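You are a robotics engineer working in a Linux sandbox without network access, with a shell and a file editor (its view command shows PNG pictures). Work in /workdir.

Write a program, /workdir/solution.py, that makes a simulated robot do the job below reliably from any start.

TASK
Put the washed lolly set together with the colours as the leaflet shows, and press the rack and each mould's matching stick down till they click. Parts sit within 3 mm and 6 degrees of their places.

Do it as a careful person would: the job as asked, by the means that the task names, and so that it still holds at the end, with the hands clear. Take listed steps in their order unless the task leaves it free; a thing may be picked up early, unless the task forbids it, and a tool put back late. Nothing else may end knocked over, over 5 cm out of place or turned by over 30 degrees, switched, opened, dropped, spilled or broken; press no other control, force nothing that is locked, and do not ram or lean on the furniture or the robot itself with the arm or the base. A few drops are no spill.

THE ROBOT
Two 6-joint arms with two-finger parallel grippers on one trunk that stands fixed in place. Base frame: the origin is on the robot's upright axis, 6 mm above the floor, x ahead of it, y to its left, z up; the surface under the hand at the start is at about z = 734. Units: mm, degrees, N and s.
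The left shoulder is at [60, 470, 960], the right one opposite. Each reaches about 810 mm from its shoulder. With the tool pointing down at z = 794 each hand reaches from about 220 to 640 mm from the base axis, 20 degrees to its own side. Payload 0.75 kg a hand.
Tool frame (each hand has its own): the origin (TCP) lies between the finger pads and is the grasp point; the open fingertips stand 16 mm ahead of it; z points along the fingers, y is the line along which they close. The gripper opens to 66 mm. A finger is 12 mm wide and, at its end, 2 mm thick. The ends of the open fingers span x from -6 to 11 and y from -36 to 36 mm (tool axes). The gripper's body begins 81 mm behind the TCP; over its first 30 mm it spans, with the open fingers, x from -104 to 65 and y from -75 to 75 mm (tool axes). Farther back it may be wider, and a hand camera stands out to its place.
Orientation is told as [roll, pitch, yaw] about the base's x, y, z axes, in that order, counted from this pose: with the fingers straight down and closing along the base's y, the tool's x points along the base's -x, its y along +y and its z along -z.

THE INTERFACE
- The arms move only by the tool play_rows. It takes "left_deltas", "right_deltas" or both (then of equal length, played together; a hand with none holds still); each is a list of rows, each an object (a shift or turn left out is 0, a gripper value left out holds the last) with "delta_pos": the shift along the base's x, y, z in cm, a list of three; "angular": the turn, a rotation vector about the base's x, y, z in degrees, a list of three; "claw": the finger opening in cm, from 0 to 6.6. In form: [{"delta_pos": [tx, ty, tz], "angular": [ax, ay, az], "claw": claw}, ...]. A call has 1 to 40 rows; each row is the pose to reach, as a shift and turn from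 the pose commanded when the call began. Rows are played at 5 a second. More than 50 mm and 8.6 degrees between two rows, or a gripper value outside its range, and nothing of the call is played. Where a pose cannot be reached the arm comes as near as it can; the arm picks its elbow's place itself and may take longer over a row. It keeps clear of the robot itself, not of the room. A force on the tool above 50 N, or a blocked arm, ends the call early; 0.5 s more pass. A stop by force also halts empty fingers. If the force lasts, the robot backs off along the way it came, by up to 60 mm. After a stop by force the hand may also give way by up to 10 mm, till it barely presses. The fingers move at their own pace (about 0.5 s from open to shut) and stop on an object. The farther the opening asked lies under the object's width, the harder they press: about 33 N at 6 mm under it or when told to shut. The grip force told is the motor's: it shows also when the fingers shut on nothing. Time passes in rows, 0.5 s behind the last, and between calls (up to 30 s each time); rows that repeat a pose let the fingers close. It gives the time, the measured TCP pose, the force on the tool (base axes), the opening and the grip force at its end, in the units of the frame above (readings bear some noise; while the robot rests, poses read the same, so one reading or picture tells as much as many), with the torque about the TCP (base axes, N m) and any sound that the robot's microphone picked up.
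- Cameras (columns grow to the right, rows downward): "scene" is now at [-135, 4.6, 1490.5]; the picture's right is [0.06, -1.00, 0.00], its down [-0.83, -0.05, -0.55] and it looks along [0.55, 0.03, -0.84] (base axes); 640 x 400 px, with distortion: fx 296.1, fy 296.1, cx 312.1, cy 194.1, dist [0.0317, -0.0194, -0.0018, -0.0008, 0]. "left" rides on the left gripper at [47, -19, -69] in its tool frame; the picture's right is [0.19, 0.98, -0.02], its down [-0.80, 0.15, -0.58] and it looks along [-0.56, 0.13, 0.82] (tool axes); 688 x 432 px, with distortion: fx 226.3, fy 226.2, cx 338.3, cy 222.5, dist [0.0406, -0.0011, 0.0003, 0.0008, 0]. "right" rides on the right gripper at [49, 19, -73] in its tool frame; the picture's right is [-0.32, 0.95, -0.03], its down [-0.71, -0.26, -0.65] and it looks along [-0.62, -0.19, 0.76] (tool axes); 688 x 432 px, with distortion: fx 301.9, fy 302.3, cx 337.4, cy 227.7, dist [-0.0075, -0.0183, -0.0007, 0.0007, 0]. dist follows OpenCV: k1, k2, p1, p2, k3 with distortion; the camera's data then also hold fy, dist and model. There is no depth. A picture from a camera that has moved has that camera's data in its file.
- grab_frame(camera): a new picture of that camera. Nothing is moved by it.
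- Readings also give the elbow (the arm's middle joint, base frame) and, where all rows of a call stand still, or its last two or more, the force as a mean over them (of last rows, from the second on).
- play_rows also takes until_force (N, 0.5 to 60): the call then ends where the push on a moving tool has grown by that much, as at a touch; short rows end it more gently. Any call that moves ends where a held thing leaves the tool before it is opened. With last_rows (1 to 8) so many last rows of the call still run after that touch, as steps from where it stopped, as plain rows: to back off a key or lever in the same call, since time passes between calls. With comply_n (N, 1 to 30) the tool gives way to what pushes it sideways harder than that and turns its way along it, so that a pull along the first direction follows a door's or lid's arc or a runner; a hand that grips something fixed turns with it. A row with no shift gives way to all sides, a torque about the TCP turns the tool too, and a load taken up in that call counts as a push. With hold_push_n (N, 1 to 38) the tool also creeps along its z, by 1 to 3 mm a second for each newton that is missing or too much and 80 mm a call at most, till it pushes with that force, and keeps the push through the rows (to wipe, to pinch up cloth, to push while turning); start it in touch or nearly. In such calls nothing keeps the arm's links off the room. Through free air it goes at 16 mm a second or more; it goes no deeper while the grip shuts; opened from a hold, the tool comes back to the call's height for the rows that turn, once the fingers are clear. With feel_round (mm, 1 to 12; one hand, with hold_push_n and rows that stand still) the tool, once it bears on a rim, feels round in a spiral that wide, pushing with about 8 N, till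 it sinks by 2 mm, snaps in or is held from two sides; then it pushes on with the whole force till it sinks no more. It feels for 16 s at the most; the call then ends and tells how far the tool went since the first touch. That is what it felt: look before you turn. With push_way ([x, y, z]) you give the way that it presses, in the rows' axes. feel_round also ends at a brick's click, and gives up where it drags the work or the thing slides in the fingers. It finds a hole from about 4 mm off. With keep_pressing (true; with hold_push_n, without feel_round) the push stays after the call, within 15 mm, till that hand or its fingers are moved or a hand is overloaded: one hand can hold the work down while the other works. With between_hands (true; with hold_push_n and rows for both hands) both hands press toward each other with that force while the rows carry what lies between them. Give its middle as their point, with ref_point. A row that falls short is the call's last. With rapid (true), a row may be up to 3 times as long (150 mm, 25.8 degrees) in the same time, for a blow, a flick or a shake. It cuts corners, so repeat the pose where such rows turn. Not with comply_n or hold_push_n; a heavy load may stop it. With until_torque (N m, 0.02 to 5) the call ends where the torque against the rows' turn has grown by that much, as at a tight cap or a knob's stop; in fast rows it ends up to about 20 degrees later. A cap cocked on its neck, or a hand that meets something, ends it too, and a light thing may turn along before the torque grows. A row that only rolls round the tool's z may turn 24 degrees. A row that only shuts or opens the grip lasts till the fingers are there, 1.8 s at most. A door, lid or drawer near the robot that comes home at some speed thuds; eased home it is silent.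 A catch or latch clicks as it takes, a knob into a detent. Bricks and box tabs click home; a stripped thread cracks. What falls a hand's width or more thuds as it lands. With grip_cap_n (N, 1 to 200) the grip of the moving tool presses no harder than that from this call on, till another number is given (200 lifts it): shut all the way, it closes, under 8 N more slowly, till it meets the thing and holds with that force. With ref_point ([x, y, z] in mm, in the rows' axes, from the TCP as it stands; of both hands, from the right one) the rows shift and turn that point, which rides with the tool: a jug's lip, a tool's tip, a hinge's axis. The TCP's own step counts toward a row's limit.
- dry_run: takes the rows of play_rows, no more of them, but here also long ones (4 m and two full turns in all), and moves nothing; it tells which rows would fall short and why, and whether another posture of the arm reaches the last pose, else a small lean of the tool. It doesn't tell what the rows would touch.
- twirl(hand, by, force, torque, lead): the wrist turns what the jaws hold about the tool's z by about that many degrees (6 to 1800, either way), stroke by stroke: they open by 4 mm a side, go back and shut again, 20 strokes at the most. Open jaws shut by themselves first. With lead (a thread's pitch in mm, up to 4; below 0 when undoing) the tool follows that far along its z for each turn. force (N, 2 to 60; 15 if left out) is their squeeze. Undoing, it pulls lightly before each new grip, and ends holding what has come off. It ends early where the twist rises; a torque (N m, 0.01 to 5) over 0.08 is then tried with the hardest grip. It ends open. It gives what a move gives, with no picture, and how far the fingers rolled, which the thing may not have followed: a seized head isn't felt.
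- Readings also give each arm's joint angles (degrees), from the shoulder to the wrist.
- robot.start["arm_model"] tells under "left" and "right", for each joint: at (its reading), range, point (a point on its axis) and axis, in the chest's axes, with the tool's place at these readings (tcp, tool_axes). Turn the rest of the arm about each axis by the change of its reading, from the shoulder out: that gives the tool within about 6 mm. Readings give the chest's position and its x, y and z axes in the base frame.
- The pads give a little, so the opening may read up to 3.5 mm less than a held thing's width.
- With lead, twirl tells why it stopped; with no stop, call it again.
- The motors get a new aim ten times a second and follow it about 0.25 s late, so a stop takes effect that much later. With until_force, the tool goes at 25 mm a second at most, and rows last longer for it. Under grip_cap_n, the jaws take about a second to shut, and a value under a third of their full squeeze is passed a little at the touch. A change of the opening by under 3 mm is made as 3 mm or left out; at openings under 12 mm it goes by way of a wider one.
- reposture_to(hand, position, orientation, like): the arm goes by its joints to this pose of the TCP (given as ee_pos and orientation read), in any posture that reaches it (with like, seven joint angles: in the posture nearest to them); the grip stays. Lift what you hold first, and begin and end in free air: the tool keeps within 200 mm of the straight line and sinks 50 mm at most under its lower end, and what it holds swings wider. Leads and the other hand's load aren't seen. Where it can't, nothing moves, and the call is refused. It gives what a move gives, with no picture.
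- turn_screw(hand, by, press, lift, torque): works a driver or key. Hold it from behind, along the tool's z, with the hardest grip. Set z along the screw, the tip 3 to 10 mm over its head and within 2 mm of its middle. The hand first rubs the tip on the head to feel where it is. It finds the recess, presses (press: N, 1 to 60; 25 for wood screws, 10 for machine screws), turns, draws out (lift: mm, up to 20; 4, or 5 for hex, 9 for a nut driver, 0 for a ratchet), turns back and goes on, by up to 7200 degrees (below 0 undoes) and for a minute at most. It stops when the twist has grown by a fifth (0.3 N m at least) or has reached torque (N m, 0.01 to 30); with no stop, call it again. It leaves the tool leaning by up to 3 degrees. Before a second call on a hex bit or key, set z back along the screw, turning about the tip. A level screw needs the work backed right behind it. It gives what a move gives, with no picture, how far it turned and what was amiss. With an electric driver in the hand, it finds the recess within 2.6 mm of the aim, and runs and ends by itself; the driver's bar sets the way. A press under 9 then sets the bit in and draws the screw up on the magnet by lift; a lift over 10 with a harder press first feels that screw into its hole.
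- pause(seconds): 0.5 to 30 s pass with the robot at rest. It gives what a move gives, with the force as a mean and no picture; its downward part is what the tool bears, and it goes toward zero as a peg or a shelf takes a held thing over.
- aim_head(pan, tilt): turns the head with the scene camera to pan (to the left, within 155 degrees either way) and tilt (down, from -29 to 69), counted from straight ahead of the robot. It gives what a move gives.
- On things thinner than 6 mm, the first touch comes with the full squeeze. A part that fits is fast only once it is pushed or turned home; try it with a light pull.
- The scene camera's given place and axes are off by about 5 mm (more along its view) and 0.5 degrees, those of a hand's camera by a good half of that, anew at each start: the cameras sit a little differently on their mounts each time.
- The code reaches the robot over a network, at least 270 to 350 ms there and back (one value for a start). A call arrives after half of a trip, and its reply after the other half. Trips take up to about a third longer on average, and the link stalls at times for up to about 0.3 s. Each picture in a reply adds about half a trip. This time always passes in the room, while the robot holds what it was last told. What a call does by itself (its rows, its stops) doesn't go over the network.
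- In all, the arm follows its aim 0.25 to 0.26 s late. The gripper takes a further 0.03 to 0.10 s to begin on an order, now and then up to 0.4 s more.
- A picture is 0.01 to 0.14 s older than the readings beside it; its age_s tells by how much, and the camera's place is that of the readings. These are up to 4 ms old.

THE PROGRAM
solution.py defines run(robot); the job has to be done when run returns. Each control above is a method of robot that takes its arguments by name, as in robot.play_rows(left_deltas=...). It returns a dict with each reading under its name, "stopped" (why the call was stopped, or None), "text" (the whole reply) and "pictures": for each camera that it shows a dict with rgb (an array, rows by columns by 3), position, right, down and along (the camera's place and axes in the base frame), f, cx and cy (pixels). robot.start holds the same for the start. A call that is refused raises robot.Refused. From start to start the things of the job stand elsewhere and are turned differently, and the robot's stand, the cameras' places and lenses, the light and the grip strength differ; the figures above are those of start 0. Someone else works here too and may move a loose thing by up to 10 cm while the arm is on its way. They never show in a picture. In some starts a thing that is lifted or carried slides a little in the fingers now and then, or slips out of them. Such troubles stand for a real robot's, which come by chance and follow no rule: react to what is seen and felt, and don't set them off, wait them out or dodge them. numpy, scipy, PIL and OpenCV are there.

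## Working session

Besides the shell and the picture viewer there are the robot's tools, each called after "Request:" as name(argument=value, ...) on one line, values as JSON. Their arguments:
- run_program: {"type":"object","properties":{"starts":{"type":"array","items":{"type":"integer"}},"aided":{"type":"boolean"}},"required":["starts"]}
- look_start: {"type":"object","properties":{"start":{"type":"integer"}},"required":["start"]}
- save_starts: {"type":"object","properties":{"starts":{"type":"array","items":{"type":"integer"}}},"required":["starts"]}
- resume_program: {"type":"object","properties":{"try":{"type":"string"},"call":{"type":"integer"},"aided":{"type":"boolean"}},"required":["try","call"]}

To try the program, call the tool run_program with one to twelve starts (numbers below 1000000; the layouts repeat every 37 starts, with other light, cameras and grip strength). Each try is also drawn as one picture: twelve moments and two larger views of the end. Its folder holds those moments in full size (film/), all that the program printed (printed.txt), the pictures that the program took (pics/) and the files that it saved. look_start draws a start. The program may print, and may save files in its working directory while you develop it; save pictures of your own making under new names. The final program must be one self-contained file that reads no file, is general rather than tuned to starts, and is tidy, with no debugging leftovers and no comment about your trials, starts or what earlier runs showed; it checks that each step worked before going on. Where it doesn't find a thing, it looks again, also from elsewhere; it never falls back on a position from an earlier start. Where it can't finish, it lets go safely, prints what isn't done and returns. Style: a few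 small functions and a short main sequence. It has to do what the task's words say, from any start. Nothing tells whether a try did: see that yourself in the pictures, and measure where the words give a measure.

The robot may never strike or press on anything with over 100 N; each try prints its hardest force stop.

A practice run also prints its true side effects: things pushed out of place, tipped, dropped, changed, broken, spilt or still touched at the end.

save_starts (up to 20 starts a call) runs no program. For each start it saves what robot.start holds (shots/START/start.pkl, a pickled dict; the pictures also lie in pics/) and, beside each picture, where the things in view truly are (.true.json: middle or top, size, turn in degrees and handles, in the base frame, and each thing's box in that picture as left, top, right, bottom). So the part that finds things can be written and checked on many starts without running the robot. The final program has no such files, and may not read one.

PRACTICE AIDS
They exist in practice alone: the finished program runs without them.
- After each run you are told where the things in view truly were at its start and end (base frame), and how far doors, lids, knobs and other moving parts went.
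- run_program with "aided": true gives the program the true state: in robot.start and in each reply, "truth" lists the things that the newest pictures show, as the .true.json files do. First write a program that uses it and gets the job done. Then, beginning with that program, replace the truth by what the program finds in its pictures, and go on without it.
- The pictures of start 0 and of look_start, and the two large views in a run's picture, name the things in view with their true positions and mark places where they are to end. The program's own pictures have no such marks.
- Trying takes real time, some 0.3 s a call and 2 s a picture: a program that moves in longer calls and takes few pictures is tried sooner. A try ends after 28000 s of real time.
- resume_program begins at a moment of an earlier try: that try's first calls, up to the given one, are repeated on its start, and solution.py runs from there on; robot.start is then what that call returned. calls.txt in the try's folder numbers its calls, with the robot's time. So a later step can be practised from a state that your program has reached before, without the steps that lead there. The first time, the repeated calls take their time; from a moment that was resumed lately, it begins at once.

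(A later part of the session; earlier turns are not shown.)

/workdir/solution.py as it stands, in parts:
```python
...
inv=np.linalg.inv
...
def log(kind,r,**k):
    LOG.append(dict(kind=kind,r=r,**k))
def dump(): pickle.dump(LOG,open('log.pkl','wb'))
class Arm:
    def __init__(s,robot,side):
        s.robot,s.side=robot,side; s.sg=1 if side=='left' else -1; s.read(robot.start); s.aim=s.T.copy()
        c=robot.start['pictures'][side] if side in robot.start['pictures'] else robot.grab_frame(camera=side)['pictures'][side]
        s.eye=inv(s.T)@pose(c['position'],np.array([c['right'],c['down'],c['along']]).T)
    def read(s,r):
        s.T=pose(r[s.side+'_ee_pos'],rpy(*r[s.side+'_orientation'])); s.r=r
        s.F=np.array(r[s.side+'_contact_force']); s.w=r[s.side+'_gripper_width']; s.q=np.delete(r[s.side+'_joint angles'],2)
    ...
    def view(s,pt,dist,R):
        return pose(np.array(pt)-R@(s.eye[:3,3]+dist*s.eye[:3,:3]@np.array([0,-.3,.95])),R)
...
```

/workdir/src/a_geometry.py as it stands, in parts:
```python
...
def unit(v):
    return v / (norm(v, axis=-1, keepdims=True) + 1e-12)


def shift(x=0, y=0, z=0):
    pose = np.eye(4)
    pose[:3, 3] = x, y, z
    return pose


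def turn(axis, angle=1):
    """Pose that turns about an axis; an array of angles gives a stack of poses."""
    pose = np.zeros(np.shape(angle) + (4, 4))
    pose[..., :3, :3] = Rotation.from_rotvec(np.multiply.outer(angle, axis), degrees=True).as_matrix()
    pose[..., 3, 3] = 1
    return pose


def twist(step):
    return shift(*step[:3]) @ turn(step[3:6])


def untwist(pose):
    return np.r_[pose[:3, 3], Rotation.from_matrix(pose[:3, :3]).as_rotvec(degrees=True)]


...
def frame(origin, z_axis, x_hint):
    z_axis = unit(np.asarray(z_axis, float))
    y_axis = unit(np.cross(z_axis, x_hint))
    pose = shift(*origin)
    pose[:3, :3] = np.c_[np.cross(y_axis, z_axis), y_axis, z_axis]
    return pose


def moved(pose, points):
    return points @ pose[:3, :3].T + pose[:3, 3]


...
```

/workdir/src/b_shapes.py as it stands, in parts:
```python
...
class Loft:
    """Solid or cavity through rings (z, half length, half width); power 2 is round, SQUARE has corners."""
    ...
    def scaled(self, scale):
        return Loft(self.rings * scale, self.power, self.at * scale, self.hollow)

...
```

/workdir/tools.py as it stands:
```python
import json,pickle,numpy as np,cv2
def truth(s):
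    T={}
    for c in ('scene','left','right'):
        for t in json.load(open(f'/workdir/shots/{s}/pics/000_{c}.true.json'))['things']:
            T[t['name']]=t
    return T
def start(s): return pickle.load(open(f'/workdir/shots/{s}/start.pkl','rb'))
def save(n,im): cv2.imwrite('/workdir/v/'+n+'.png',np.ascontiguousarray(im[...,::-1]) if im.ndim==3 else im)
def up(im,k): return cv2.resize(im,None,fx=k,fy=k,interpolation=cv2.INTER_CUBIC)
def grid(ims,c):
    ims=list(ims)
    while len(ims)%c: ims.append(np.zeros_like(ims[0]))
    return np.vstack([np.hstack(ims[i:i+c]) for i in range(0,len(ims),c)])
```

View /workdir/v/a.png

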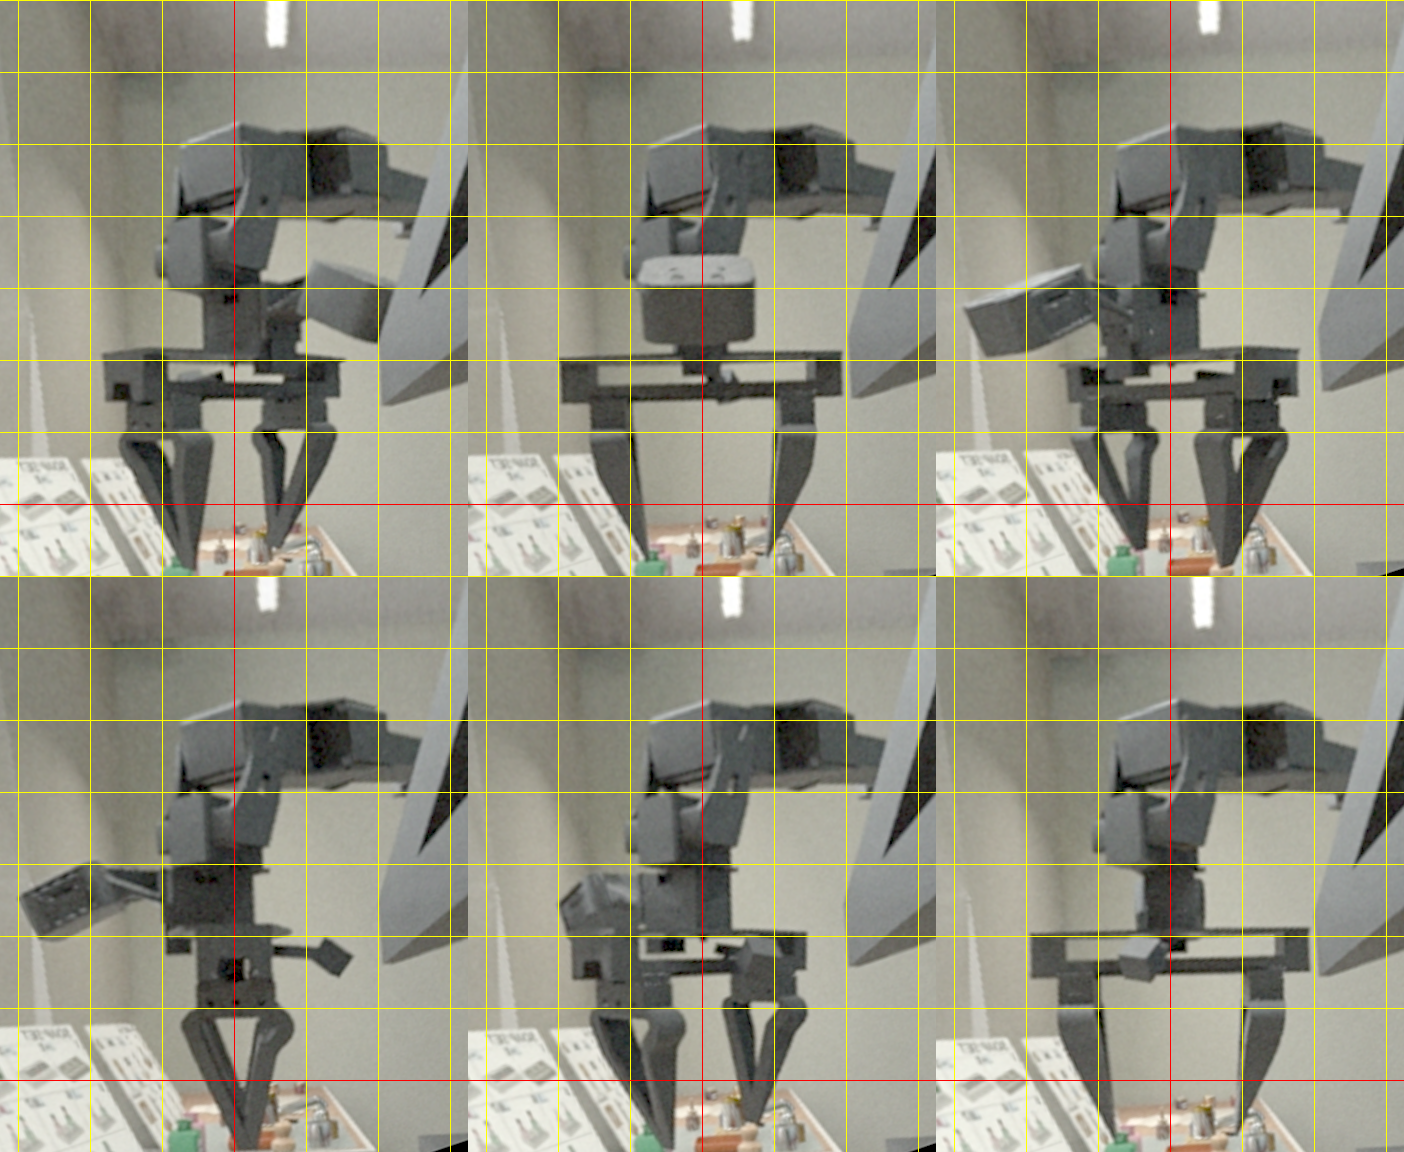

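View /workdir/v/b.png

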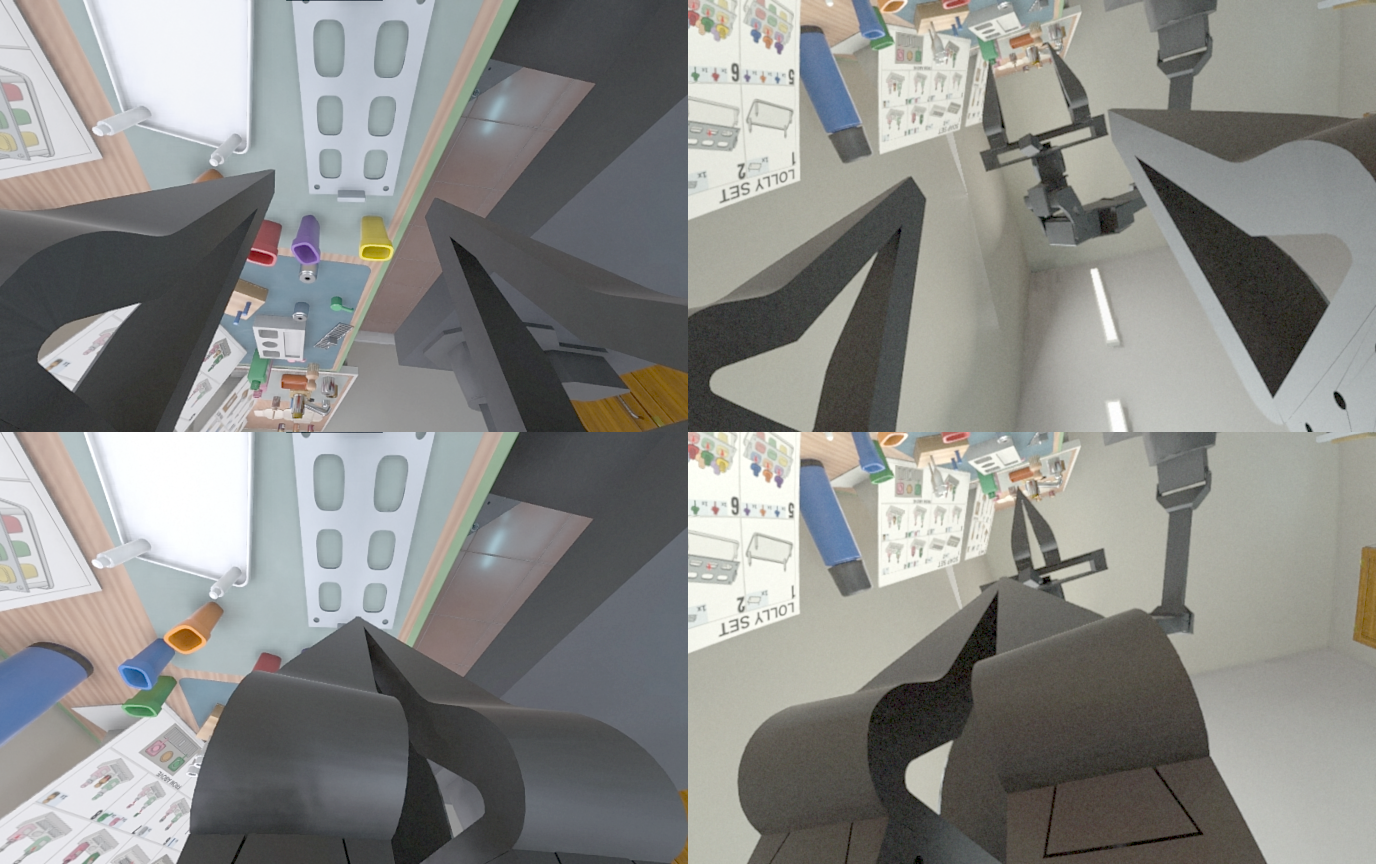

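```bash
cd /workdir
cat >> src/b_shapes.py <<'E'
class Shape:
    """Lofts joined into one body, with points along its edges."""

    def __init__(self, lofts, scale=1.0, seen_above=-np.inf):
        self.lofts = [loft.scaled(scale) for loft in lofts]
        edges = np.concatenate([loft.edges() for loft in self.lofts])
        counts = np.ceil(norm(edges[:, 1] - edges[:, 0], axis=1) / 3.1 / scale).astype(int)
        share = np.concatenate([(np.arange(n) + .5) / n for n in counts])[:, None]
        start, end, self.left_normals, self.right_normals = np.repeat(edges, counts, 0).transpose(1, 0, 2)
        self.points, self.tangents = start + share * (end - start), unit(end - start)
        self.wanted = self.points[:, 2] > seen_above * scale
        self.sharp = (self.left_normals * self.right_normals).sum(1) < .4
        self.outlines = {}

    def holds(self, points, margin=0.0):
        inside = np.zeros(len(points), bool)
        for loft in self.lofts:
            if loft.hollow:
                inside[inside] = ~loft.holds(points[inside], -margin)
            else:
                inside |= loft.holds(points, margin)
        return inside

    def hides(self, points, eye, margin=-.3, steps=np.arange(2, 140, 2)):
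        """Which of the points have the body between them and the eye."""
        probes = (points[:, None] + unit(eye - points)[:, None] * steps[:, None]).reshape(-1, 3)
        hit = ((probes > self.points.min(0) - margin) & (probes < self.points.max(0) + margin)).all(1)
        hit[hit] = self.holds(probes[hit], margin)
        return hit.reshape(len(points), len(steps)).any(1)

    def outline(self, eye):
        """Edge points seen from the eye, their tangents, outward normals, and which border on the background."""
        key = tuple(np.round(unit(eye) * 40)) + (round(np.log(norm(eye)) * 10),)
        if key not in self.outlines:
            sight = unit(eye - self.points)
            left, right = (self.left_normals * sight).sum(1) > 0, (self.right_normals * sight).sum(1) > 0
            seen = np.flatnonzero(self.wanted & ((left ^ right) | (left & right & self.sharp)))
            seen = seen[~self.hides(self.points[seen], eye)]
            outward = unit(np.cross(self.tangents[seen], sight[seen]))
            outward *= np.sign((outward * (self.left_normals + self.right_normals)[seen]).sum(1))[:, None]
            backed = self.hides(self.points[seen] + 1.2 * outward, eye, 0, np.arange(-80, 80, 2))
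            self.outlines[key] = self.points[seen], self.tangents[seen], outward, (left ^ right)[seen] & ~backed
        return self.outlines[key]


CORNERS = list(itertools.product((-1, 1), (-1, 1)))
PEGS = [(96 * x, 50 * y) for x, y in CORNERS]
HOLES = [(x, y) for y in (30, -30) for x in (-60, 0, 60)]
RACK = ([Loft([(0, 108, 62), (6, 108, 62)], Loft.SQUARE)]
        + [Loft([(0, 21.7, 15.3), (6, 21.7, 15.3)], 3.66, at, hollow=True) for at in HOLES]
        + [Loft([(0, 4.4, 4.4), (6, 4.4, 4.4)], 2, at, hollow=True) for at in PEGS]
        + [Loft([(6, 3.5, 19.5), (26, 3.5, 19.5)], Loft.SQUARE, (x, 0)) for x in (-103, 103)])


E
cat > src/c_vision.py <<'E'
# ---------------------------------------------------------------- pictures and fitting shapes to them

HUES = {"red": 357, "orange": 24, "yellow": 52, "green": 118, "blue": 220, "purple": 270}


def sample(image, pixels, outside=0):
    pixels = np.clip(pixels, -99, 9999).astype(np.float32)
    return cv2.remap(image, pixels, None, cv2.INTER_LINEAR, borderValue=outside)


class View:
    """An undistorted picture with its camera's pose; `blind` marks pixels that show nothing of the room."""

    def __init__(self, picture):
        self.lens = np.array([[picture["f"], 0, picture["cx"]], [0, picture["fy"], picture["cy"]], [0, 0, 1]])
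        self.size = picture["rgb"].shape[1::-1]
        maps = cv2.initUndistortRectifyMap(self.lens, np.array(picture["dist"]), None, self.lens, self.size, cv2.CV_32FC1)
        self.rgb = cv2.remap(picture["rgb"], *maps, cv2.INTER_CUBIC)
        self.smooth = cv2.GaussianBlur(self.rgb.astype(np.float32), (0, 0), .6)
        border = np.pad(np.zeros(np.subtract(self.rgb.shape[:2], 6), np.uint8), 3, constant_values=1)
        self.blind = border | cv2.remap(border, *maps, cv2.INTER_NEAREST, borderValue=1)
        self.pose = frame(picture["position"], picture["along"], picture["right"])
        self.tints = {}

    def pixels(self, points):
        seen = moved(inv(self.pose), points) @ self.lens.T
        return seen[..., :2] / np.maximum(seen[..., 2:], 1e-3)


def find_edges(view, shape, pose, reach, colour=None):
    """Matches the shape's edges with the picture's; gives points, pixels, normals and weights (0: not found)."""
    points, tangents, outward, free = shape.outline(moved(inv(pose), view.pose[:3, 3]))
    at = view.pixels(moved(pose, points))
    shown = sample(view.blind, at[None], 1)[0] == 0
    if shown.sum() < 5:
        return points[:0], at[:0], at[:0], np.zeros(0)
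    points, at, free = points[shown], at[shown], free[shown]
    along = unit(view.pixels(moved(pose, points + .1 * tangents[shown])) - at)
    across = along[:, ::-1] * (1, -1)
    across *= np.sign((across * (view.pixels(moved(pose, points + .1 * outward[shown])) - at)).sum(1))[:, None]
    steps = np.arange(-round(5 * reach) - 3, round(5 * reach) + 4) / 2
    lines = at[:, None] + across[:, None] * steps[:, None]
    profile = sum(sample(view.smooth, lines + side * along[:, None]) for side in (-1, 0, 1)) / 3
    slope = norm(np.gradient(profile, .5, axis=1), axis=2)
    peak = np.pad((slope[:, 1:-1] >= slope[:, 2:]) & (slope[:, 1:-1] > slope[:, :-2]), ((0, 0), (1, 1)))
    merit = peak * slope ** 2 / (slope ** 2 + 60)
    if colour:
        inner, outer = (sample(view.tint(colour), lines + side * across[:, None]) for side in (-1.5, 1.5))
        merit = np.where(free[:, None], peak * np.clip(1.5 * (inner - outer), 0, 1), merit * .5 * (reach < 2))
    rows, best = np.arange(len(at)), (merit * np.exp(-(steps / reach) ** 2 / 2)).argmax(1).clip(1, len(steps) - 2)
    before, here, after = (slope[rows, best + k] for k in (-1, 0, 1))
    offset = steps[best] + np.clip((before - after) / np.minimum(before - 2 * here + after, -1e-3), -1, 1) / 4
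    return points, at + across * offset[:, None], across, merit[rows, best]


def misfit(view, pose, edges):
    points, found, across, _ = edges
    return ((view.pixels(moved(pose, points)) - found) * across).sum(1)


FREE = np.array([8., 8, 8, 8, 8, 8])
FLAT = np.array([8., 8, .05, .02, .02, 8])


def fit(views, shape, pose, colour=None, reaches=(5, 3, 2, 1.4, 1, 1), freedom=FREE):
    """Draws the pose onto the pictures' edges; also gives the share of the visible edges that then match."""
    for reach in reaches:
        matches = [(view, find_edges(view, shape, pose, reach, colour)) for view in views]
        weight = np.concatenate([edges[3] for _, edges in matches])
        if weight.sum() < 10:
            return pose, 0.0
        errors = np.array([np.concatenate([misfit(view, pose @ nudge, edges) for view, edges in matches])
                           for nudge in NUDGES])
        slopes, step = (errors[1:] - errors[0]) * 100, np.zeros(6)
        for _ in range(5):
            left = errors[0] + step @ slopes
            pull = slopes * weight / (1 + (left / (.5 * reach)) ** 2)
            step = -np.linalg.solve(pull @ slopes.T + np.diag((3 * reach / freedom) ** 2), pull @ errors[0])
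        pose = pose @ twist(step)
    return pose, float(np.mean((np.abs(left) < 1.2) & (weight > .12)))


NUDGES = [twist(step) for step in np.vstack([np.zeros(6), np.eye(6) / 100])]


E
cat > src/d_kin.py <<'E'
# ---------------------------------------------------------------- arm kinematics

UPPER_ARM, FOREARM, HAND_LENGTH = (59.55, 0, 300), 300, 199.8
JOINT_LOW = np.array([-60, -70, 22, -165, 12, -170])
JOINT_HIGH = np.array([100, 68.5, 150, 165, 121, 170])


def shoulder(side):
    """Side is 1 for the left arm and -1 for the right one."""
    return np.array([60., 470 * side, 960])


def links(side, joints):
    """Poses of the elbow, the wrist and the tool for one set of joint angles or a stack of them."""
    q = np.moveaxis(np.asarray(joints, float), -1, 0)
    elbow = shift(*shoulder(side)) @ turn(Z, -side * q[0]) @ turn(Y, q[1]) @ shift(*UPPER_ARM) @ turn(Y, q[2])
    wrist = elbow @ shift(z=FOREARM) @ turn(Z, -side * q[3]) @ turn(Y, q[4])
    return elbow, wrist, wrist @ turn(Z, -side * q[5]) @ shift(z=HAND_LENGTH)


def tool_pose(side, joints):
    return links(side, joints)[2]


def joint_angles(side, pose):
    """Joint angles for one tool pose or a stack of them; NaN where the arm is too short."""
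    wrist = pose[..., :3, 3] - HAND_LENGTH * pose[..., :3, 2] - shoulder(side)
    upper, span, crook = norm(UPPER_ARM), norm(wrist, axis=-1), np.arctan2(UPPER_ARM[0], UPPER_ARM[2])
    x, y, z = np.moveaxis(wrist, -1, 0)
    at_shoulder = np.arccos(np.clip((upper ** 2 + span ** 2 - FOREARM ** 2) / (2 * upper * span), -1, 1))
    at_elbow = np.arccos(np.clip((upper ** 2 + FOREARM ** 2 - span ** 2) / (2 * upper * FOREARM), -1, 1))
    pan, lift, bend = np.degrees([np.arctan2(y, x), np.arctan2(np.hypot(x, y), z) - at_shoulder - crook,
                                  np.pi - at_elbow + crook])
    rest = np.swapaxes(turn(Z, pan) @ turn(Y, lift + bend), -1, -2) @ pose
    roll, nod, spin = np.degrees([np.arctan2(rest[..., 1, 2], rest[..., 0, 2]), np.arccos(rest[..., 2, 2].clip(-1, 1)),
                                  np.arctan2(rest[..., 2, 1], -rest[..., 2, 0])])
    joints = np.stack([-side * pan, lift, bend, -side * roll, nod, -side * spin], -1)
    return np.where((span < upper + FOREARM)[..., None], joints, np.nan)


E
cat > e4.py <<'E'
import pickle,sys
from tools import *
for f in ('a_geometry','b_shapes','c_vision','d_kin'): exec(open(f'/workdir/src/{f}.py').read())
np.set_printoptions(precision=2,suppress=True,linewidth=220)
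def load(run):
    V=[]
    for l in pickle.load(open(f'/workdir/runs/{run}/log.pkl','rb')):
        if l['kind']=='snap':
            v=View(l['r']['pictures'][l['side']]); v.side={'left':1,'right':-1,'scene':0}[l['side']]; v.tag=l.get('tag'); v.read=v.pose
            if v.side: v.q,v.T,v.w=l['q'],l['T'],l['w']
            V.append(v)
    return V
def campose(v,x):
    a=x[5:17] if v.side>0 else x[17:29]
    v.tool=tool_pose(v.side,v.q+a[:6])@inv(tool_pose(v.side,v.q))@v.T
    return v.tool@inv(v.T)@v.read@twist(a[6:])
def loadcal(run):
    V=load(run); x=pickle.load(open(f'/workdir/runs/{run}/cal.pkl','rb'))
    for v in V:
        if v.side: v.pose=campose(v,x)
    return V,x
if __name__=='__main__':
  for run in ('006_start0','006_start13','006_start35','006_start10','005_start1','005_start3','005_start20'):
    s=int(run.split('start')[1]); V=load(run); t=truth(s)['lolly rack']; W=shift(*t['centre'][:2],740)@turn(Z,t['yaw']); k=sum(sum(truth(s)[n]['size']) for n in ('lolly rack','lolly stand','red lolly mould','red lolly stick'))/1112.1
    sh=Shape(RACK,1,5); obs=[]
    for v in V:
        if v.tag=='rack':
            c=v.pose[:3,3]; W0=W.copy(); W0[:3,3]=c+(W[:3,3]-c)/k
            P,sc=max((fit([v],sh,W0@shift(x,y),None,(8,8,5,3,2,1,1)) for x,y in ((0,0),(12,0),(-12,0),(0,10),(0,-10))),key=lambda a:a[1])
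            if sc>.6: obs.append((v,inv(v.pose)@P))
            print('%.2f'%sc,end=' ')
    def res(x,full=False):
        o=[]
        for v,M in obs:
            M=M.copy(); M[:3,3]*=1+x[4]/100
            o.append(untwist(inv(W@shift(*x[:3])@turn(Z,x[3]))@campose(v,x)@M)*[1,1,1,4,4,4])
        if full: return np.array(o)/[1,1,1,4,4,4]
        return np.r_[np.ravel(o)/.4,x[5:]/np.tile([1,1,1,3,2,3,2,2,4,.2,.2,.2],2)]
    x=least_squares(res,np.zeros(29)).x
    print('\n',run,'scale',round(k,4),round(1+x[4]/100,4),'rack',x[:4]+[0,0,740-t['foot_top_z'][0],0],'rms',res(x,1).std(0),'\n   ',x[5:17],x[17:])
    pickle.dump(x,open(f'runs/{run}/cal.pkl','wb'))
E
time python3 e4.py
```

```text
0.99 1.00 0.99 0.91 0.87 0.97 0.98 0.99 0.98 0.91 0.95 1.00 0.99 0.97 
 006_start0 scale 0.9711 0.9805 rack [4.87 6.29 0.85 0.06] rms [0.31 0.43 0.28 0.09 0.07 0.06] 
    [ 1.16 -0.35  0.76 -3.96  1.32  0.66 -0.07  1.49 -1.65 -0.18  0.14  0.1 ] [ 0.21 -0.39  0.04  1.13  0.48 -3.28 -0.03  2.74 -0.87 -0.    0.16  0.11]
0.96 0.98 0.99 0.93 0.87 0.93 0.98 0.99 0.98 0.93 0.98 0.98 0.99 0.98 
 006_start13 scale 1.0611 1.056 rack [ 0.86 -3.09 -0.59  0.44] rms [0.22 0.21 0.26 0.08 0.07 0.05] 
    [ 0.31  0.2  -0.48 -0.34  1.19 -5.25 -1.35  0.26  2.15 -0.2   0.19  0.2 ] [-0.31 -0.05  0.11  0.6   0.86 -1.18  0.57  0.71 -4.12 -0.04  0.02 -0.  ]
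0.97 0.99 0.94 0.89 0.94 0.98 0.99 0.94 0.97 0.98 0.96 0.97 0.94 0.98 
 006_start35 scale 1.0745 1.0734 rack [ 3.28 -4.15 -2.41  0.23] rms [0.29 0.19 0.34 0.09 0.07 0.04] 
    [ 0.58  0.3  -0.45 -0.66  1.18  4.06 -1.98  0.61  1.89  0.24 -0.05 -0.04] [ 0.68  0.28  0.26 -2.54  0.84 -0.73 -2.31 -1.86 -0.91 -0.15 -0.09 -0.02]
0.99 0.93 0.99 0.98 0.92 0.91 0.96 0.99 0.97 0.95 0.99 0.99 0.48 0.98 
 006_start10 scale 1.0629 1.0613 rack [ 4.34 -0.77 -0.87 -0.27] rms [0.2  0.13 0.2  0.09 0.08 0.05] 
    [ 0.11 -0.22  0.18  1.62 -1.25  0.01 -0.91  0.88 -4.17  0.14 -0.11 -0.07] [-1.97 -0.19  0.1   3.06  2.7   3.09 -0.89 -0.72 -5.91  0.11 -0.11 -0.05]
0.90 0.96 0.99 0.99 1.00 0.96 0.97 0.96 0.91 0.90 0.95 0.96 0.97 0.97 1.00 0.99 0.96 0.95 0.82 0.86 0.97 0.94 0.97 1.00 1.00 0.99 0.98 0.93 
 005_start1 scale 1.07 1.0681 rack [-0.02 -0.81 -0.07 -0.46] rms [0.15 0.14 0.16 0.07 0.06 0.03] 
    [-0.34 -0.25  0.09  1.14  0.19  1.94  0.25  1.7   4.67 -0.03  0.13  0.08] [-0.21 -0.06 -0.19  0.78  0.53 -2.45  1.51  1.71  4.42 -0.23 -0.03 -0.05]
0.94 0.97 0.97 0.98 0.97 0.98 0.93 0.91 0.92 0.95 0.95 0.98 0.96 0.97 1.00 0.99 1.00 0.98 0.95 0.97 0.98 0.94 0.96 0.95 0.98 0.99 0.97 0.93 
 005_start3 scale 1.0125 1.0137 rack [ 3.63  0.77 -2.29  0.3 ] rms [0.18 0.25 0.24 0.08 0.05 0.04] 
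    [-0.65  0.06 -0.07  2.36 -0.69  0.24 -0.38 -1.31 -2.73  0.27 -0.07 -0.08] [ 0.98  0.42 -0.14 -3.84 -0.16  4.06  2.55 -0.57 -5.08  0.08  0.11  0.07]
0.92 0.97 0.99 1.00 0.99 0.99 0.97 0.91 0.93 0.97 0.91 0.98 0.94 0.98 0.99 0.99 0.98 0.91 0.93 0.90 0.91 0.98 0.99 0.99 1.00 1.00 0.99 0.98 
 005_start20 scale 0.9397 0.9383 rack [ 0.1   3.99 -1.57 -0.38] rms [0.26 0.25 0.37 0.12 0.1  0.03] 
    [ 0.44  0.36 -0.14 -1.03 -1.43 -0.41 -1.99 -0.8  -5.27 -0.07  0.08  0.11] [-0.07  0.21 -0.47 -0.06  0.01 -0.54  0.99  3.23 -4.95 -0.11  0.19  0.14]
real	0m42.915s
user	0m43.546s
sys	0m0.454s
```

```bash
cd /workdir && cat > e5.py <<'E'
from e4 import *
import os
sh=Shape(RACK,1,5)
D={}
if os.path.exists('obs.pkl'): D=pickle.load(open('obs.pkl','rb'))
else:
  for run in ('006_start0','006_start13','006_start35','006_start10','005_start1','005_start3','005_start20'):
    s=int(run.split('start')[1]); V,x=loadcal(run); t=truth(s)['lolly rack']; W=shift(*t['centre'][:2],740)@turn(Z,t['yaw'])@shift(*x[:3])@turn(Z,x[3]); k=1+x[4]/100
    obs=[]
    for v in V:
        if v.side:
            c=v.pose[:3,3]; W0=W.copy(); W0[:3,3]=c+(W[:3,3]-c)/k
            P,sc=fit([v],sh,W0,None,(3,2,1,1)); e=find_edges(v,sh,P,1); ok=(np.abs(misfit(v,P,e))<.5)&(e[3]>.2)
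            if sc>.8 and ok.sum()>450: obs.append(dict(side=v.side,q=v.q,T=v.T,read=v.read,M=inv(v.pose)@P,e=[a[ok] for a in e],K=v.lens))
    D[run]=obs
  pickle.dump(D,open('obs.pkl','wb'))
# intrinsics check
for run,obs in D.items():
  for side in (1,-1):
    H=np.zeros((3,3));g=np.zeros(3)
    for o in obs:
        if o['side']!=side: continue
        P,u,n,w=o['e']
        def f(M,p):
            C=moved(M,P); K=o['K']; return ((C[:,:2]/C[:,2:]*np.diag(K)[:2]*(1+p[0]/100)+K[:2,2]+p[1:]-u)*n).sum(1)
        r=f(o['M'],np.zeros(3)); J=np.array([(f(o['M']@N,np.zeros(3))-r)*100 for N in NUDGES[1:]]).T; Kk=np.array([(f(o['M'],e)-r) for e in np.eye(3)]).T
        o['dM']=-np.linalg.lstsq(J,Kk)[0]; Kk+=J@o['dM']; H+=Kk.T@Kk; g+=Kk.T@r
    print(run,side,-np.linalg.solve(H,g),end=' ' if side>0 else '\n')
def grav(q,sg):
    e,w,T=links(sg,q); f=turn(Z,-sg*q[0])[:3,0]; s=shoulder(sg); z=T[:3,2]; R3=e[:3,:3]; ay=w[:3,1]; e=e[:3,3]; w=w[:3,3]; c=w+90*z
    return np.array([0,((c-s)@f+((w+e)/2-s)@f*.8+(e-s)@f*.5)/1000,((c-e)@f+(w-e)@f*.4)/500,np.cross(z,-Z)@R3[:,2],np.cross(z,-Z)@ay,0])
G={'none':0,'gain':6,'base':6,'len':3,'intr':3,'grav':6,'sin':12,'sin2':12}
for name,n in G.items():
  tot=[];ex=[]
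  for run,obs in D.items():
    s=int(run.split('start')[1]); t=truth(s)['lolly rack']; W=shift(*t['centre'][:2],t['foot_top_z'][0])@turn(Z,t['yaw']); k=sum(sum(truth(s)[n]['size']) for n in ('lolly rack','lolly stand','red lolly mould','red lolly stick'))/1112.1
    for side in (1,-1):
        O=[o for o in obs if o['side']==side]; Q=np.array([o['q'] for o in O]); GR=np.array([grav(q,side) for q in Q]); B=inv(tool_pose(side,Q))@np.array([o['read'] for o in O])
        def res(x):
            global FOREARM,UPPER_ARM
            y=x[17:]; dq=x[5:11]+0*Q
            if name=='gain': dq=dq+y*Q/100
            if name=='grav': dq=dq+y*GR
            if name=='sin': dq=dq+y[:6]*np.sin(np.radians(Q))+y[6:]*np.cos(np.radians(Q))
            if name=='sin2': dq=dq+y[:6]*np.sin(np.radians(2*Q))+y[6:]*np.cos(np.radians(2*Q))
            if name=='len': FOREARM=300+y[0]*2; UPPER_ARM=(59.55+y[1]*2,0,300+y[2]*2)
            C=tool_pose(side,Q+dq)@B@twist(x[11:17]); FOREARM=300; UPPER_ARM=(59.55,0,300)
            if name=='base': C=shift(*shoulder(side))@twist(y)@shift(*-shoulder(side))@C
            M=np.array([o['M']@twist(o['dM']@y) if name=='intr' else o['M'] for o in O]); M[:,:3,3]*=k*(1+x[4]/100)
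            E=inv(W@shift(*x[:3])@turn(Z,x[3]))@C@M; o=np.c_[E[:,:3,3],Rotation.from_matrix(E[:,:3,:3]).as_rotvec(degrees=True)*4]
            return np.r_[o.ravel()/.2,x[:4]/.3,x[4]/.1,x[5:17]/[1,1,1,3,2,3,2,2,4,.2,.2,.2],y]
        r=least_squares(res,np.zeros(17+n)); tot.append(np.sqrt(2*r.cost/len(O)/6)*.2); ex.append(r.x[17:])
  print(name,np.mean(tot).round(3),np.array(tot),'\n    mean',np.mean(ex,0),'sd',np.std(ex,0))
E
time python3 e5.py
```

```text
006_start0 1 [-0.17 -0.33 -0.57] 006_start0 -1 [ 0.06 -0.4  -0.5 ]
006_start13 1 [-0.18 -0.28 -0.81] 006_start13 -1 [-0.17 -0.46 -0.66]
006_start35 1 [-0.17 -0.43 -0.49] 006_start35 -1 [-0.05 -0.49 -0.48]
006_start10 1 [-0.13 -0.36 -0.57] 006_start10 -1 [-0.26 -0.6  -0.76]
005_start1 1 [-0.04 -0.33 -0.49] 005_start1 -1 [ 0.07 -0.45 -0.21]
005_start3 1 [-0.14 -0.33 -0.52] 005_start3 -1 [-0.08 -0.49 -0.52]
005_start20 1 [-0.08 -0.25 -0.52] 005_start20 -1 [-0.14 -0.81 -1.32]
none 0.326 [0.59 0.21 0.33 0.27 0.32 0.51 0.36 0.35 0.19 0.18 0.26 0.29 0.41 0.3 ] 
    mean [] sd []
gain 0.286 [0.46 0.19 0.33 0.22 0.27 0.43 0.31 0.28 0.18 0.18 0.22 0.27 0.37 0.29] 
    mean [-0.07  0.04  0.09  0.16  0.08  0.  ] sd [0.28 0.38 0.33 0.37 0.34 0.03]
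base 0.211 [0.24 0.2  0.17 0.21 0.23 0.24 0.22 0.21 0.15 0.18 0.2  0.22 0.21 0.26] 
    mean [ 0.53  0.51  0.94 -0.   -0.06 -0.05] sd [1.59 1.77 0.32 0.14 0.3  0.36]
len 0.326 [0.59 0.21 0.33 0.27 0.32 0.51 0.36 0.35 0.19 0.18 0.26 0.29 0.41 0.3 ] 
    mean [0. 0. 0.] sd [0. 0. 0.]
intr 0.297 [0.58 0.15 0.3  0.25 0.29 0.49 0.33 0.34 0.16 0.17 0.24 0.28 0.39 0.2 ] 
    mean [-0.02 -0.38 -0.61] sd [0.27 0.18 0.43]
grav 0.293 [0.48 0.19 0.33 0.22 0.3  0.43 0.3  0.3  0.18 0.18 0.22 0.28 0.39 0.29] 
    mean [-0.   -0.   -0.39 -0.02 -0.05  0.  ] sd [0.   0.2  0.78 0.24 0.29 0.  ]
sin 0.265 [0.4  0.19 0.31 0.21 0.24 0.35 0.29 0.28 0.17 0.16 0.21 0.26 0.35 0.28] 
    mean [-0.03  0.11 -0.07  0.07  0.13  0.02 -0.    0.15 -0.1   0.03 -0.02 -0.  ] sd [0.46 0.26 0.52 0.25 0.41 0.06 0.31 0.52 0.25 0.62 0.18 0.13]
sin2 0.259 [0.4  0.18 0.3  0.2  0.24 0.32 0.29 0.27 0.17 0.16 0.21 0.26 0.35 0.28] 
    mean [-0.    0.06 -0.05  0.03 -0.01  0.04 -0.02  0.03  0.02 -0.02 -0.04  0.01] sd [0.39 0.18 0.17 0.13 0.11 0.06 0.14 0.17 0.18 0.21 0.12 0.09]
real	0m11.316s
user	0m11.898s
sys	0m0.483s
```

```bash
cd /workdir && python3 - <<'E'
s=open('src/c_vision.py').read()
s=s.replace('picture["cx"]]','picture["cx"] - .5]').replace('picture["cy"]]','picture["cy"] - .5]')
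open('src/c_vision.py','w').write(s)
s=open('e5.py').read()
s=s.replace("y=x[17:]; dq","y=x[23:]; dq").replace("if name=='base': C=shift(*shoulder(side))@twist(y)","C=shift(*shoulder(side))@twist(x[17:23])").replace(".2,.2,.2],y]",".2,.2,.2],x[17:23]/[3,3,3,.5,.5,.01],y]").replace("17+n","23+n").replace("'base':6,","").replace("global FOREARM,UPPER_ARM","import e4").replace("FOREARM=","e4.FOREARM=").replace("UPPER_ARM=","e4.UPPER_ARM=").replace("    print(run,side,-np","    if 0: print(run,side,-np")
s=s.replace("np.std(ex,0))","np.std(ex,0))\n  if name=='none': print(np.array(ex).reshape(7,-1))")
open('e5.py','w').write(s)
E
rm obs.pkl; time python3 e5.py
```

```text
none 0.183 [0.21 0.16 0.13 0.18 0.22 0.18 0.19 0.19 0.14 0.16 0.21 0.21 0.18 0.21] 
    mean [ 0.92  0.52  1.15  0.03 -0.06 -0.  ] sd [2.61 1.98 0.48 0.18 0.31 0.  ]
[[ 5.83 -2.32  1.37  0.34 -0.44 -0.    0.85 -0.82  2.04 -0.06 -0.06 -0.  ]
 [ 3.25 -0.28  0.98  0.1   0.53 -0.    0.61  1.06  1.27  0.19 -0.26 -0.  ]
 [ 1.73 -1.6   0.63  0.22  0.36 -0.    3.92  2.95  1.5   0.01 -0.53  0.  ]
 [-1.75  2.65  1.55 -0.04  0.21  0.    3.85  0.7   0.46  0.31 -0.36 -0.  ]
 [-1.27 -0.75  0.9  -0.13  0.02  0.    2.74 -1.87  0.94 -0.11  0.05  0.  ]
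 [-0.05  3.53  1.85 -0.1  -0.11  0.   -1.91  3.94  0.37 -0.31  0.01  0.  ]
 [-2.75  0.55  1.35 -0.04 -0.5  -0.   -2.18 -0.43  0.85  0.04  0.21  0.  ]]
gain 0.175 [0.2  0.15 0.12 0.17 0.21 0.17 0.18 0.18 0.13 0.15 0.2  0.2  0.18 0.2 ] 
    mean [ 1.04  0.36  0.94  0.08 -0.06 -0.    0.08  0.09  0.06 -0.    0.06  0.  ] sd [2.63 1.94 0.82 0.17 0.32 0.   0.09 0.1  0.1  0.14 0.11 0.02]
len 0.18 [0.21 0.16 0.13 0.17 0.22 0.17 0.18 0.19 0.14 0.16 0.2  0.21 0.18 0.21] 
    mean [ 0.77  0.51  1.15  0.04 -0.06 -0.    0.08  0.04  0.13] sd [2.63 2.1  0.76 0.18 0.32 0.   0.19 0.11 0.2 ]
intr 0.168 [0.2  0.14 0.13 0.17 0.21 0.16 0.16 0.18 0.13 0.15 0.17 0.2  0.18 0.16] 
    mean [ 0.88  0.56  1.22  0.02 -0.05 -0.   -0.08  0.19 -0.16] sd [2.66 1.95 0.46 0.16 0.3  0.   0.18 0.16 0.31]
grav 0.176 [0.21 0.15 0.12 0.17 0.21 0.17 0.18 0.18 0.13 0.15 0.2  0.2  0.18 0.2 ] 
    mean [ 0.98  0.38  0.86  0.07 -0.03 -0.    0.    0.02 -0.08  0.05 -0.01  0.  ] sd [2.64 1.91 0.81 0.2  0.32 0.   0.   0.11 0.34 0.11 0.11 0.  ]
sin 0.167 [0.2  0.15 0.12 0.16 0.2  0.16 0.17 0.17 0.13 0.14 0.2  0.19 0.17 0.19] 
    mean [ 1.05  0.37  1.01  0.08 -0.07 -0.    0.07  0.11 -0.06 -0.01  0.17 -0.   -0.04  0.08 -0.06  0.06  0.03  0.02] sd [2.6  1.98 0.86 0.19 0.33 0.   0.2  0.11 0.15 0.11 0.35 0.02 0.15 0.19 0.08 0.26 0.11 0.03]
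sin2 0.165 [0.2  0.15 0.11 0.15 0.19 0.16 0.17 0.17 0.13 0.14 0.2  0.19 0.17 0.19] 
    mean [ 1.04  0.38  0.94  0.07 -0.07 -0.    0.01  0.06 -0.03  0.    0.03  0.   -0.06  0.01  0.02  0.03 -0.06  0.01] sd [2.6  1.99 0.89 0.2  0.32 0.   0.16 0.11 0.06 0.06 0.09 0.02 0.06 0.06 0.06 0.11 0.14 0.02]
real	0m12.174s
user	0m12.713s
sys	0m0.515s
```

```bash
cd /workdir
python3 - <<'E'
s=open('e4.py').read()
s=s.replace("a=x[5:17] if v.side>0 else x[17:29]","a=x[5:23] if v.side>0 else x[23:41]").replace("v.tool=tool_pose","v.tool=shift(*shoulder(v.side))@twist(a[12:])@shift(*-shoulder(v.side))@tool_pose").replace("twist(a[6:])","twist(a[6:12])").replace(".2,.2,.2],2)",".2,.2,.2,2.5,2.5,.5,.3,.3,.01],2)").replace("np.zeros(29)","np.zeros(41)").replace("np.ravel(o)/.4","np.ravel(o)/.2").replace("if v.tag=='rack':","if v.tag in('rack',):").replace("Shape(RACK,1,5)","Shape(RACK,1,4)").replace(",'\\n   ',x[5:17],x[17:]",",x[11:14],x[29:32]").replace("print('%.2f'%sc,end=' ')","").replace("'\\n',run","run")
open('e4.py','w').write(s)
s=open('src/b_shapes.py').read()
s=s.replace("(6, ","(5, ")
open('src/b_shapes.py','w').write(s)
E
python3 e4.py
cat > e6.py <<'E'
from e4 import *
im=np.zeros((500,1440,3),'u1')+30; bg=im.copy(); rng=np.random.default_rng(0); st={c:[] for c in HUES}
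for s in range(37):
    d=start(s)
    for c in ('scene','left','right'):
        rgb=cv2.GaussianBlur(d['pictures'][c]['rgb'],(0,0),.7); hsv=cv2.cvtColor(rgb.astype('f4')/255,cv2.COLOR_RGB2HSV)
        if c!='scene':
            flat=cv2.morphologyEx(hsv[...,1],cv2.MORPH_OPEN,np.ones((5,5)))
            m=np.ones(rgb.shape[:2],bool)
            for t in json.load(open(f'shots/{s}/pics/000_{c}.true.json'))['things']:
                l,u,r,b=t['box']; m[max(u-4,0):b+4,max(l-4,0):r+4]=False; col=t['name'].split()[0]
                if col in HUES and 'lolly' in t['name']:
                    h=hsv[u:b,l:r]; dh=(h[...,0]-HUES[col]+180)%360-180; k=cv2.erode(((np.abs(dh)<22)&(h[...,1]>np.percentile(h[...,1],90)*.75)&(h[...,2]>.1)).astype('u1'),np.ones((4,4)))>0
                    if k.sum()>100 and k.mean()>.1:
                        st[col].append([np.median(dh[k])+HUES[col],np.median(h[k][:,1]),np.median(h[k][:,2])])
                        for i in rng.choice(k.sum(),60): im[int(499-h[k][i,1]*499),int((h[k][i,0]+30)%360*4)]=rgb[u:b,l:r][k][i]/max(rgb[u:b,l:r][k][i])*255
            m&=hsv[...,2]>.2
            i=rng.choice(m.sum(),3000); h=hsv[m][i]; bg[(499-h[:,1]*499).astype(int),((h[:,0]+30)%360*4).astype(int)%1440]=rgb[m][i]
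for c in HUES: print(c,len(st[c]),np.percentile(st[c],[0,5,50,95,100],axis=0).T)
save('a',np.vstack([im,bg]))
E
python3 e6.py
```

```text
006_start0 scale 0.9711 0.9734 rack [ 4.17  4.75 -0.05  0.54] rms [0.1  0.12 0.12 0.1  0.05 0.04] [-0.2   0.2   0.82] [-0.5   2.18  1.44]
006_start13 scale 1.0611 1.0625 rack [-0.23 -3.81  0.36  0.3 ] rms [0.09 0.1  0.11 0.04 0.03 0.02] [-1.93  0.29  1.36] [ 0.07  0.87 -5.2 ]
006_start35 scale 1.0745 1.072 rack [ 2.68 -3.34  0.02 -0.25] rms [0.13 0.13 0.18 0.04 0.06 0.02] [-2.44  0.47  1.64] [-3.02 -1.56 -0.57]
006_start10 scale 1.0629 1.0643 rack [ 3.05 -1.73 -0.05 -0.3 ] rms [0.12 0.1  0.1  0.05 0.04 0.03] [-1.47  0.48 -4.32] [-1.42 -0.74 -6.45]
005_start1 scale 1.07 1.0681 rack [-0.11 -1.17  0.06 -0.52] rms [0.11 0.09 0.14 0.05 0.04 0.02] [-0.16  1.31  5.17] [1.69 1.42 5.09]
005_start3 scale 1.0125 1.0118 rack [ 3.66 -0.03  0.    0.31] rms [0.14 0.18 0.16 0.07 0.05 0.04] [-0.37 -1.46 -2.41] [ 2.17 -0.75 -4.8 ]
005_start20 scale 0.9397 0.9377 rack [ 0.16  3.59 -0.23  0.04] rms [0.14 0.12 0.15 0.05 0.05 0.02] [-1.94 -0.58 -4.98] [ 0.85  3.29 -4.71]Traceback (most recent call last):
  File "/workdir/e6.py", line 11, in <module>
    l,u,r,b=t['box']; m[max(u-4,0):b+4,max(l-4,0):r+4]=False; col=t['name'].split()[0]
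            ~^^^^^^^
KeyError: 'box'
```

View /workdir/v/a.png

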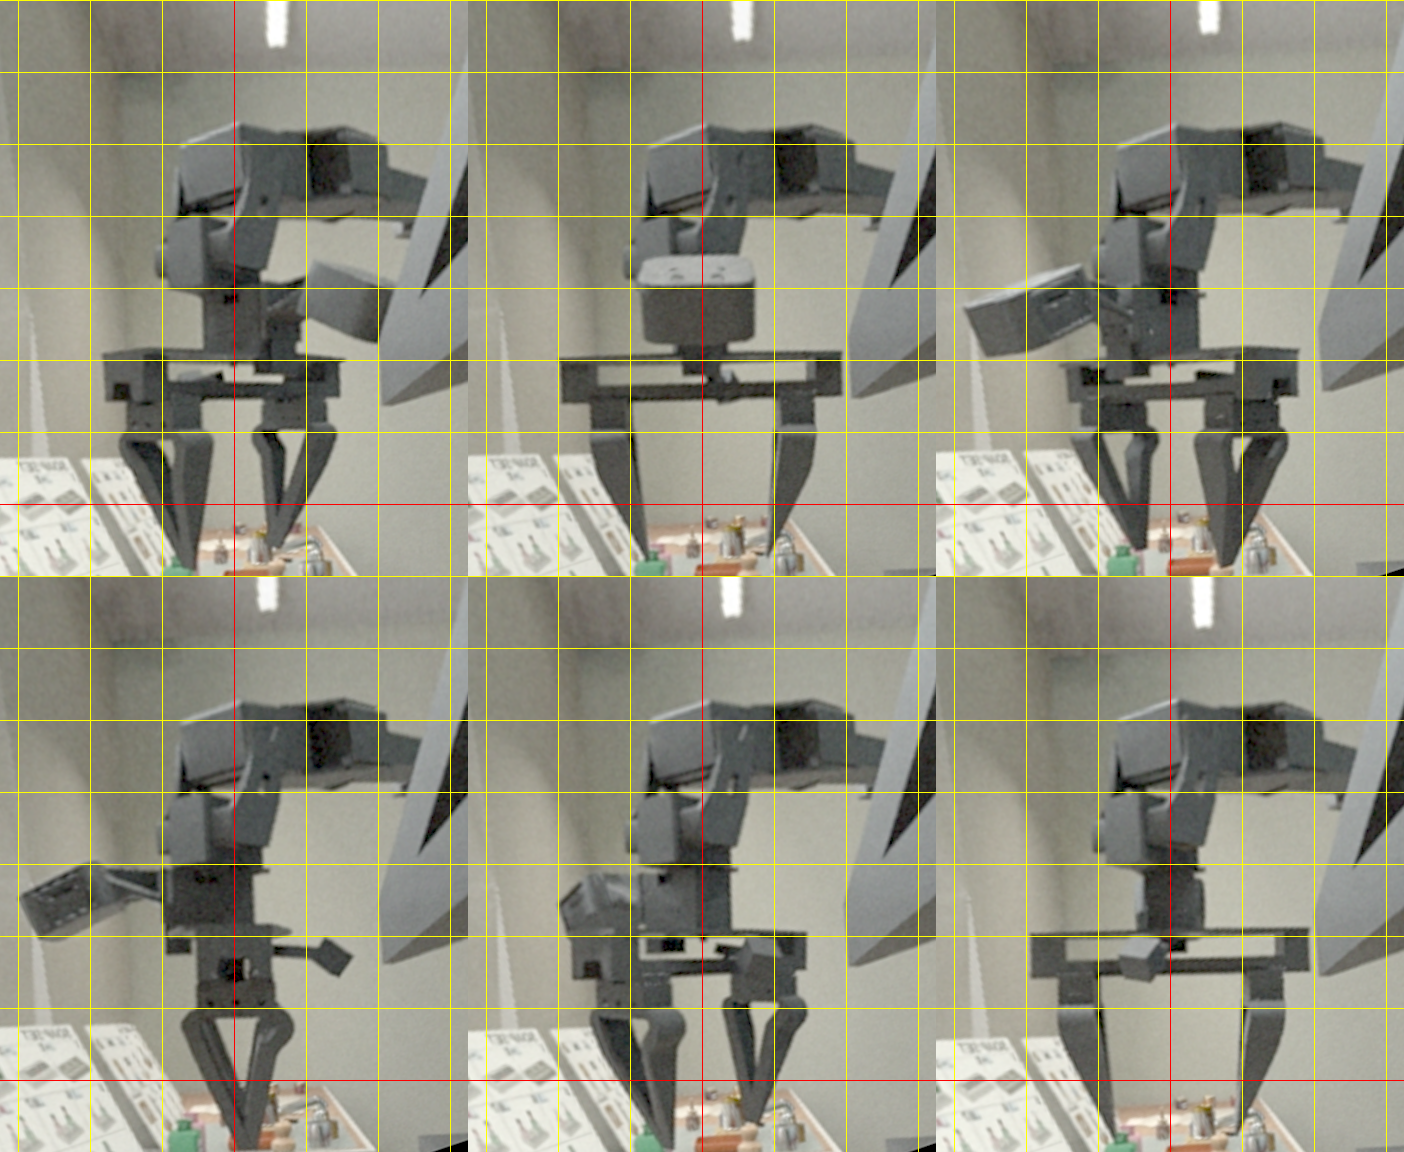

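```bash
cd /workdir && sed -i "s/l,u,r,b=t\['box'\];/l,u,r,b=t.get('box',(0,0,1,1)); r=max(r,l+1); b=max(b,u+1);/" e6.py && sed -i "s/save('a',np.vstack(\[im,bg\]))/save('a',up(np.vstack([im,bg]),.8))/" e6.py && python3 e6.py
```

```text
Traceback (most recent call last):
  File "/workdir/e6.py", line 13, in <module>
    h=hsv[u:b,l:r]; dh=(h[...,0]-HUES[col]+180)%360-180; k=cv2.erode(((np.abs(dh)<22)&(h[...,1]>np.percentile(h[...,1],90)*.75)&(h[...,2]>.1)).astype('u1'),np.ones((4,4)))>0
                                                                                                ~~~~~~~~~~~~~^^^^^^^^^^^^^
IndexError: index -1 is out of bounds for axis 0 with size 0
```

```bash
cd /workdir && sed -i "s/if col in HUES and 'lolly' in t\['name'\]:/if col in HUES and 'lolly' in t['name'] and hsv[u:b,l:r].size:/" e6.py && python3 e6.py 2>&1 | tail -20 | tr '\n' ' '
```

```text
red 80 [[350.25 354.12 362.08 368.   369.51]  [  0.51   0.59   0.79   0.98   1.  ]  [  0.16   0.17   0.35   0.68   0.75]] orange 80 [[18.89 19.58 23.62 28.87 30.99]  [ 0.42  0.64  0.83  0.99  1.  ]  [ 0.26  0.28  0.46  0.78  0.94]] yellow 85 [[40.87 43.41 48.23 56.22 59.32]  [ 0.6   0.69  0.83  1.    1.  ]  [ 0.25  0.29  0.45  0.78  0.9 ]] green 57 [[113.72 115.75 127.5  134.71 136.67]  [  0.37   0.46   0.61   0.83   0.85]  [  0.13   0.13   0.24   0.44   0.47]] blue 79 [[204.71 213.18 218.87 222.76 224.75]  [  0.23   0.61   0.75   0.94   0.98]  [  0.14   0.17   0.34   0.58   0.67]] purple 68 [[252.45 255.49 267.17 273.86 282.86]  [  0.42   0.48   0.6    0.76   0.79]  [  0.14   0.16   0.27   0.43   0.44]] 
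```

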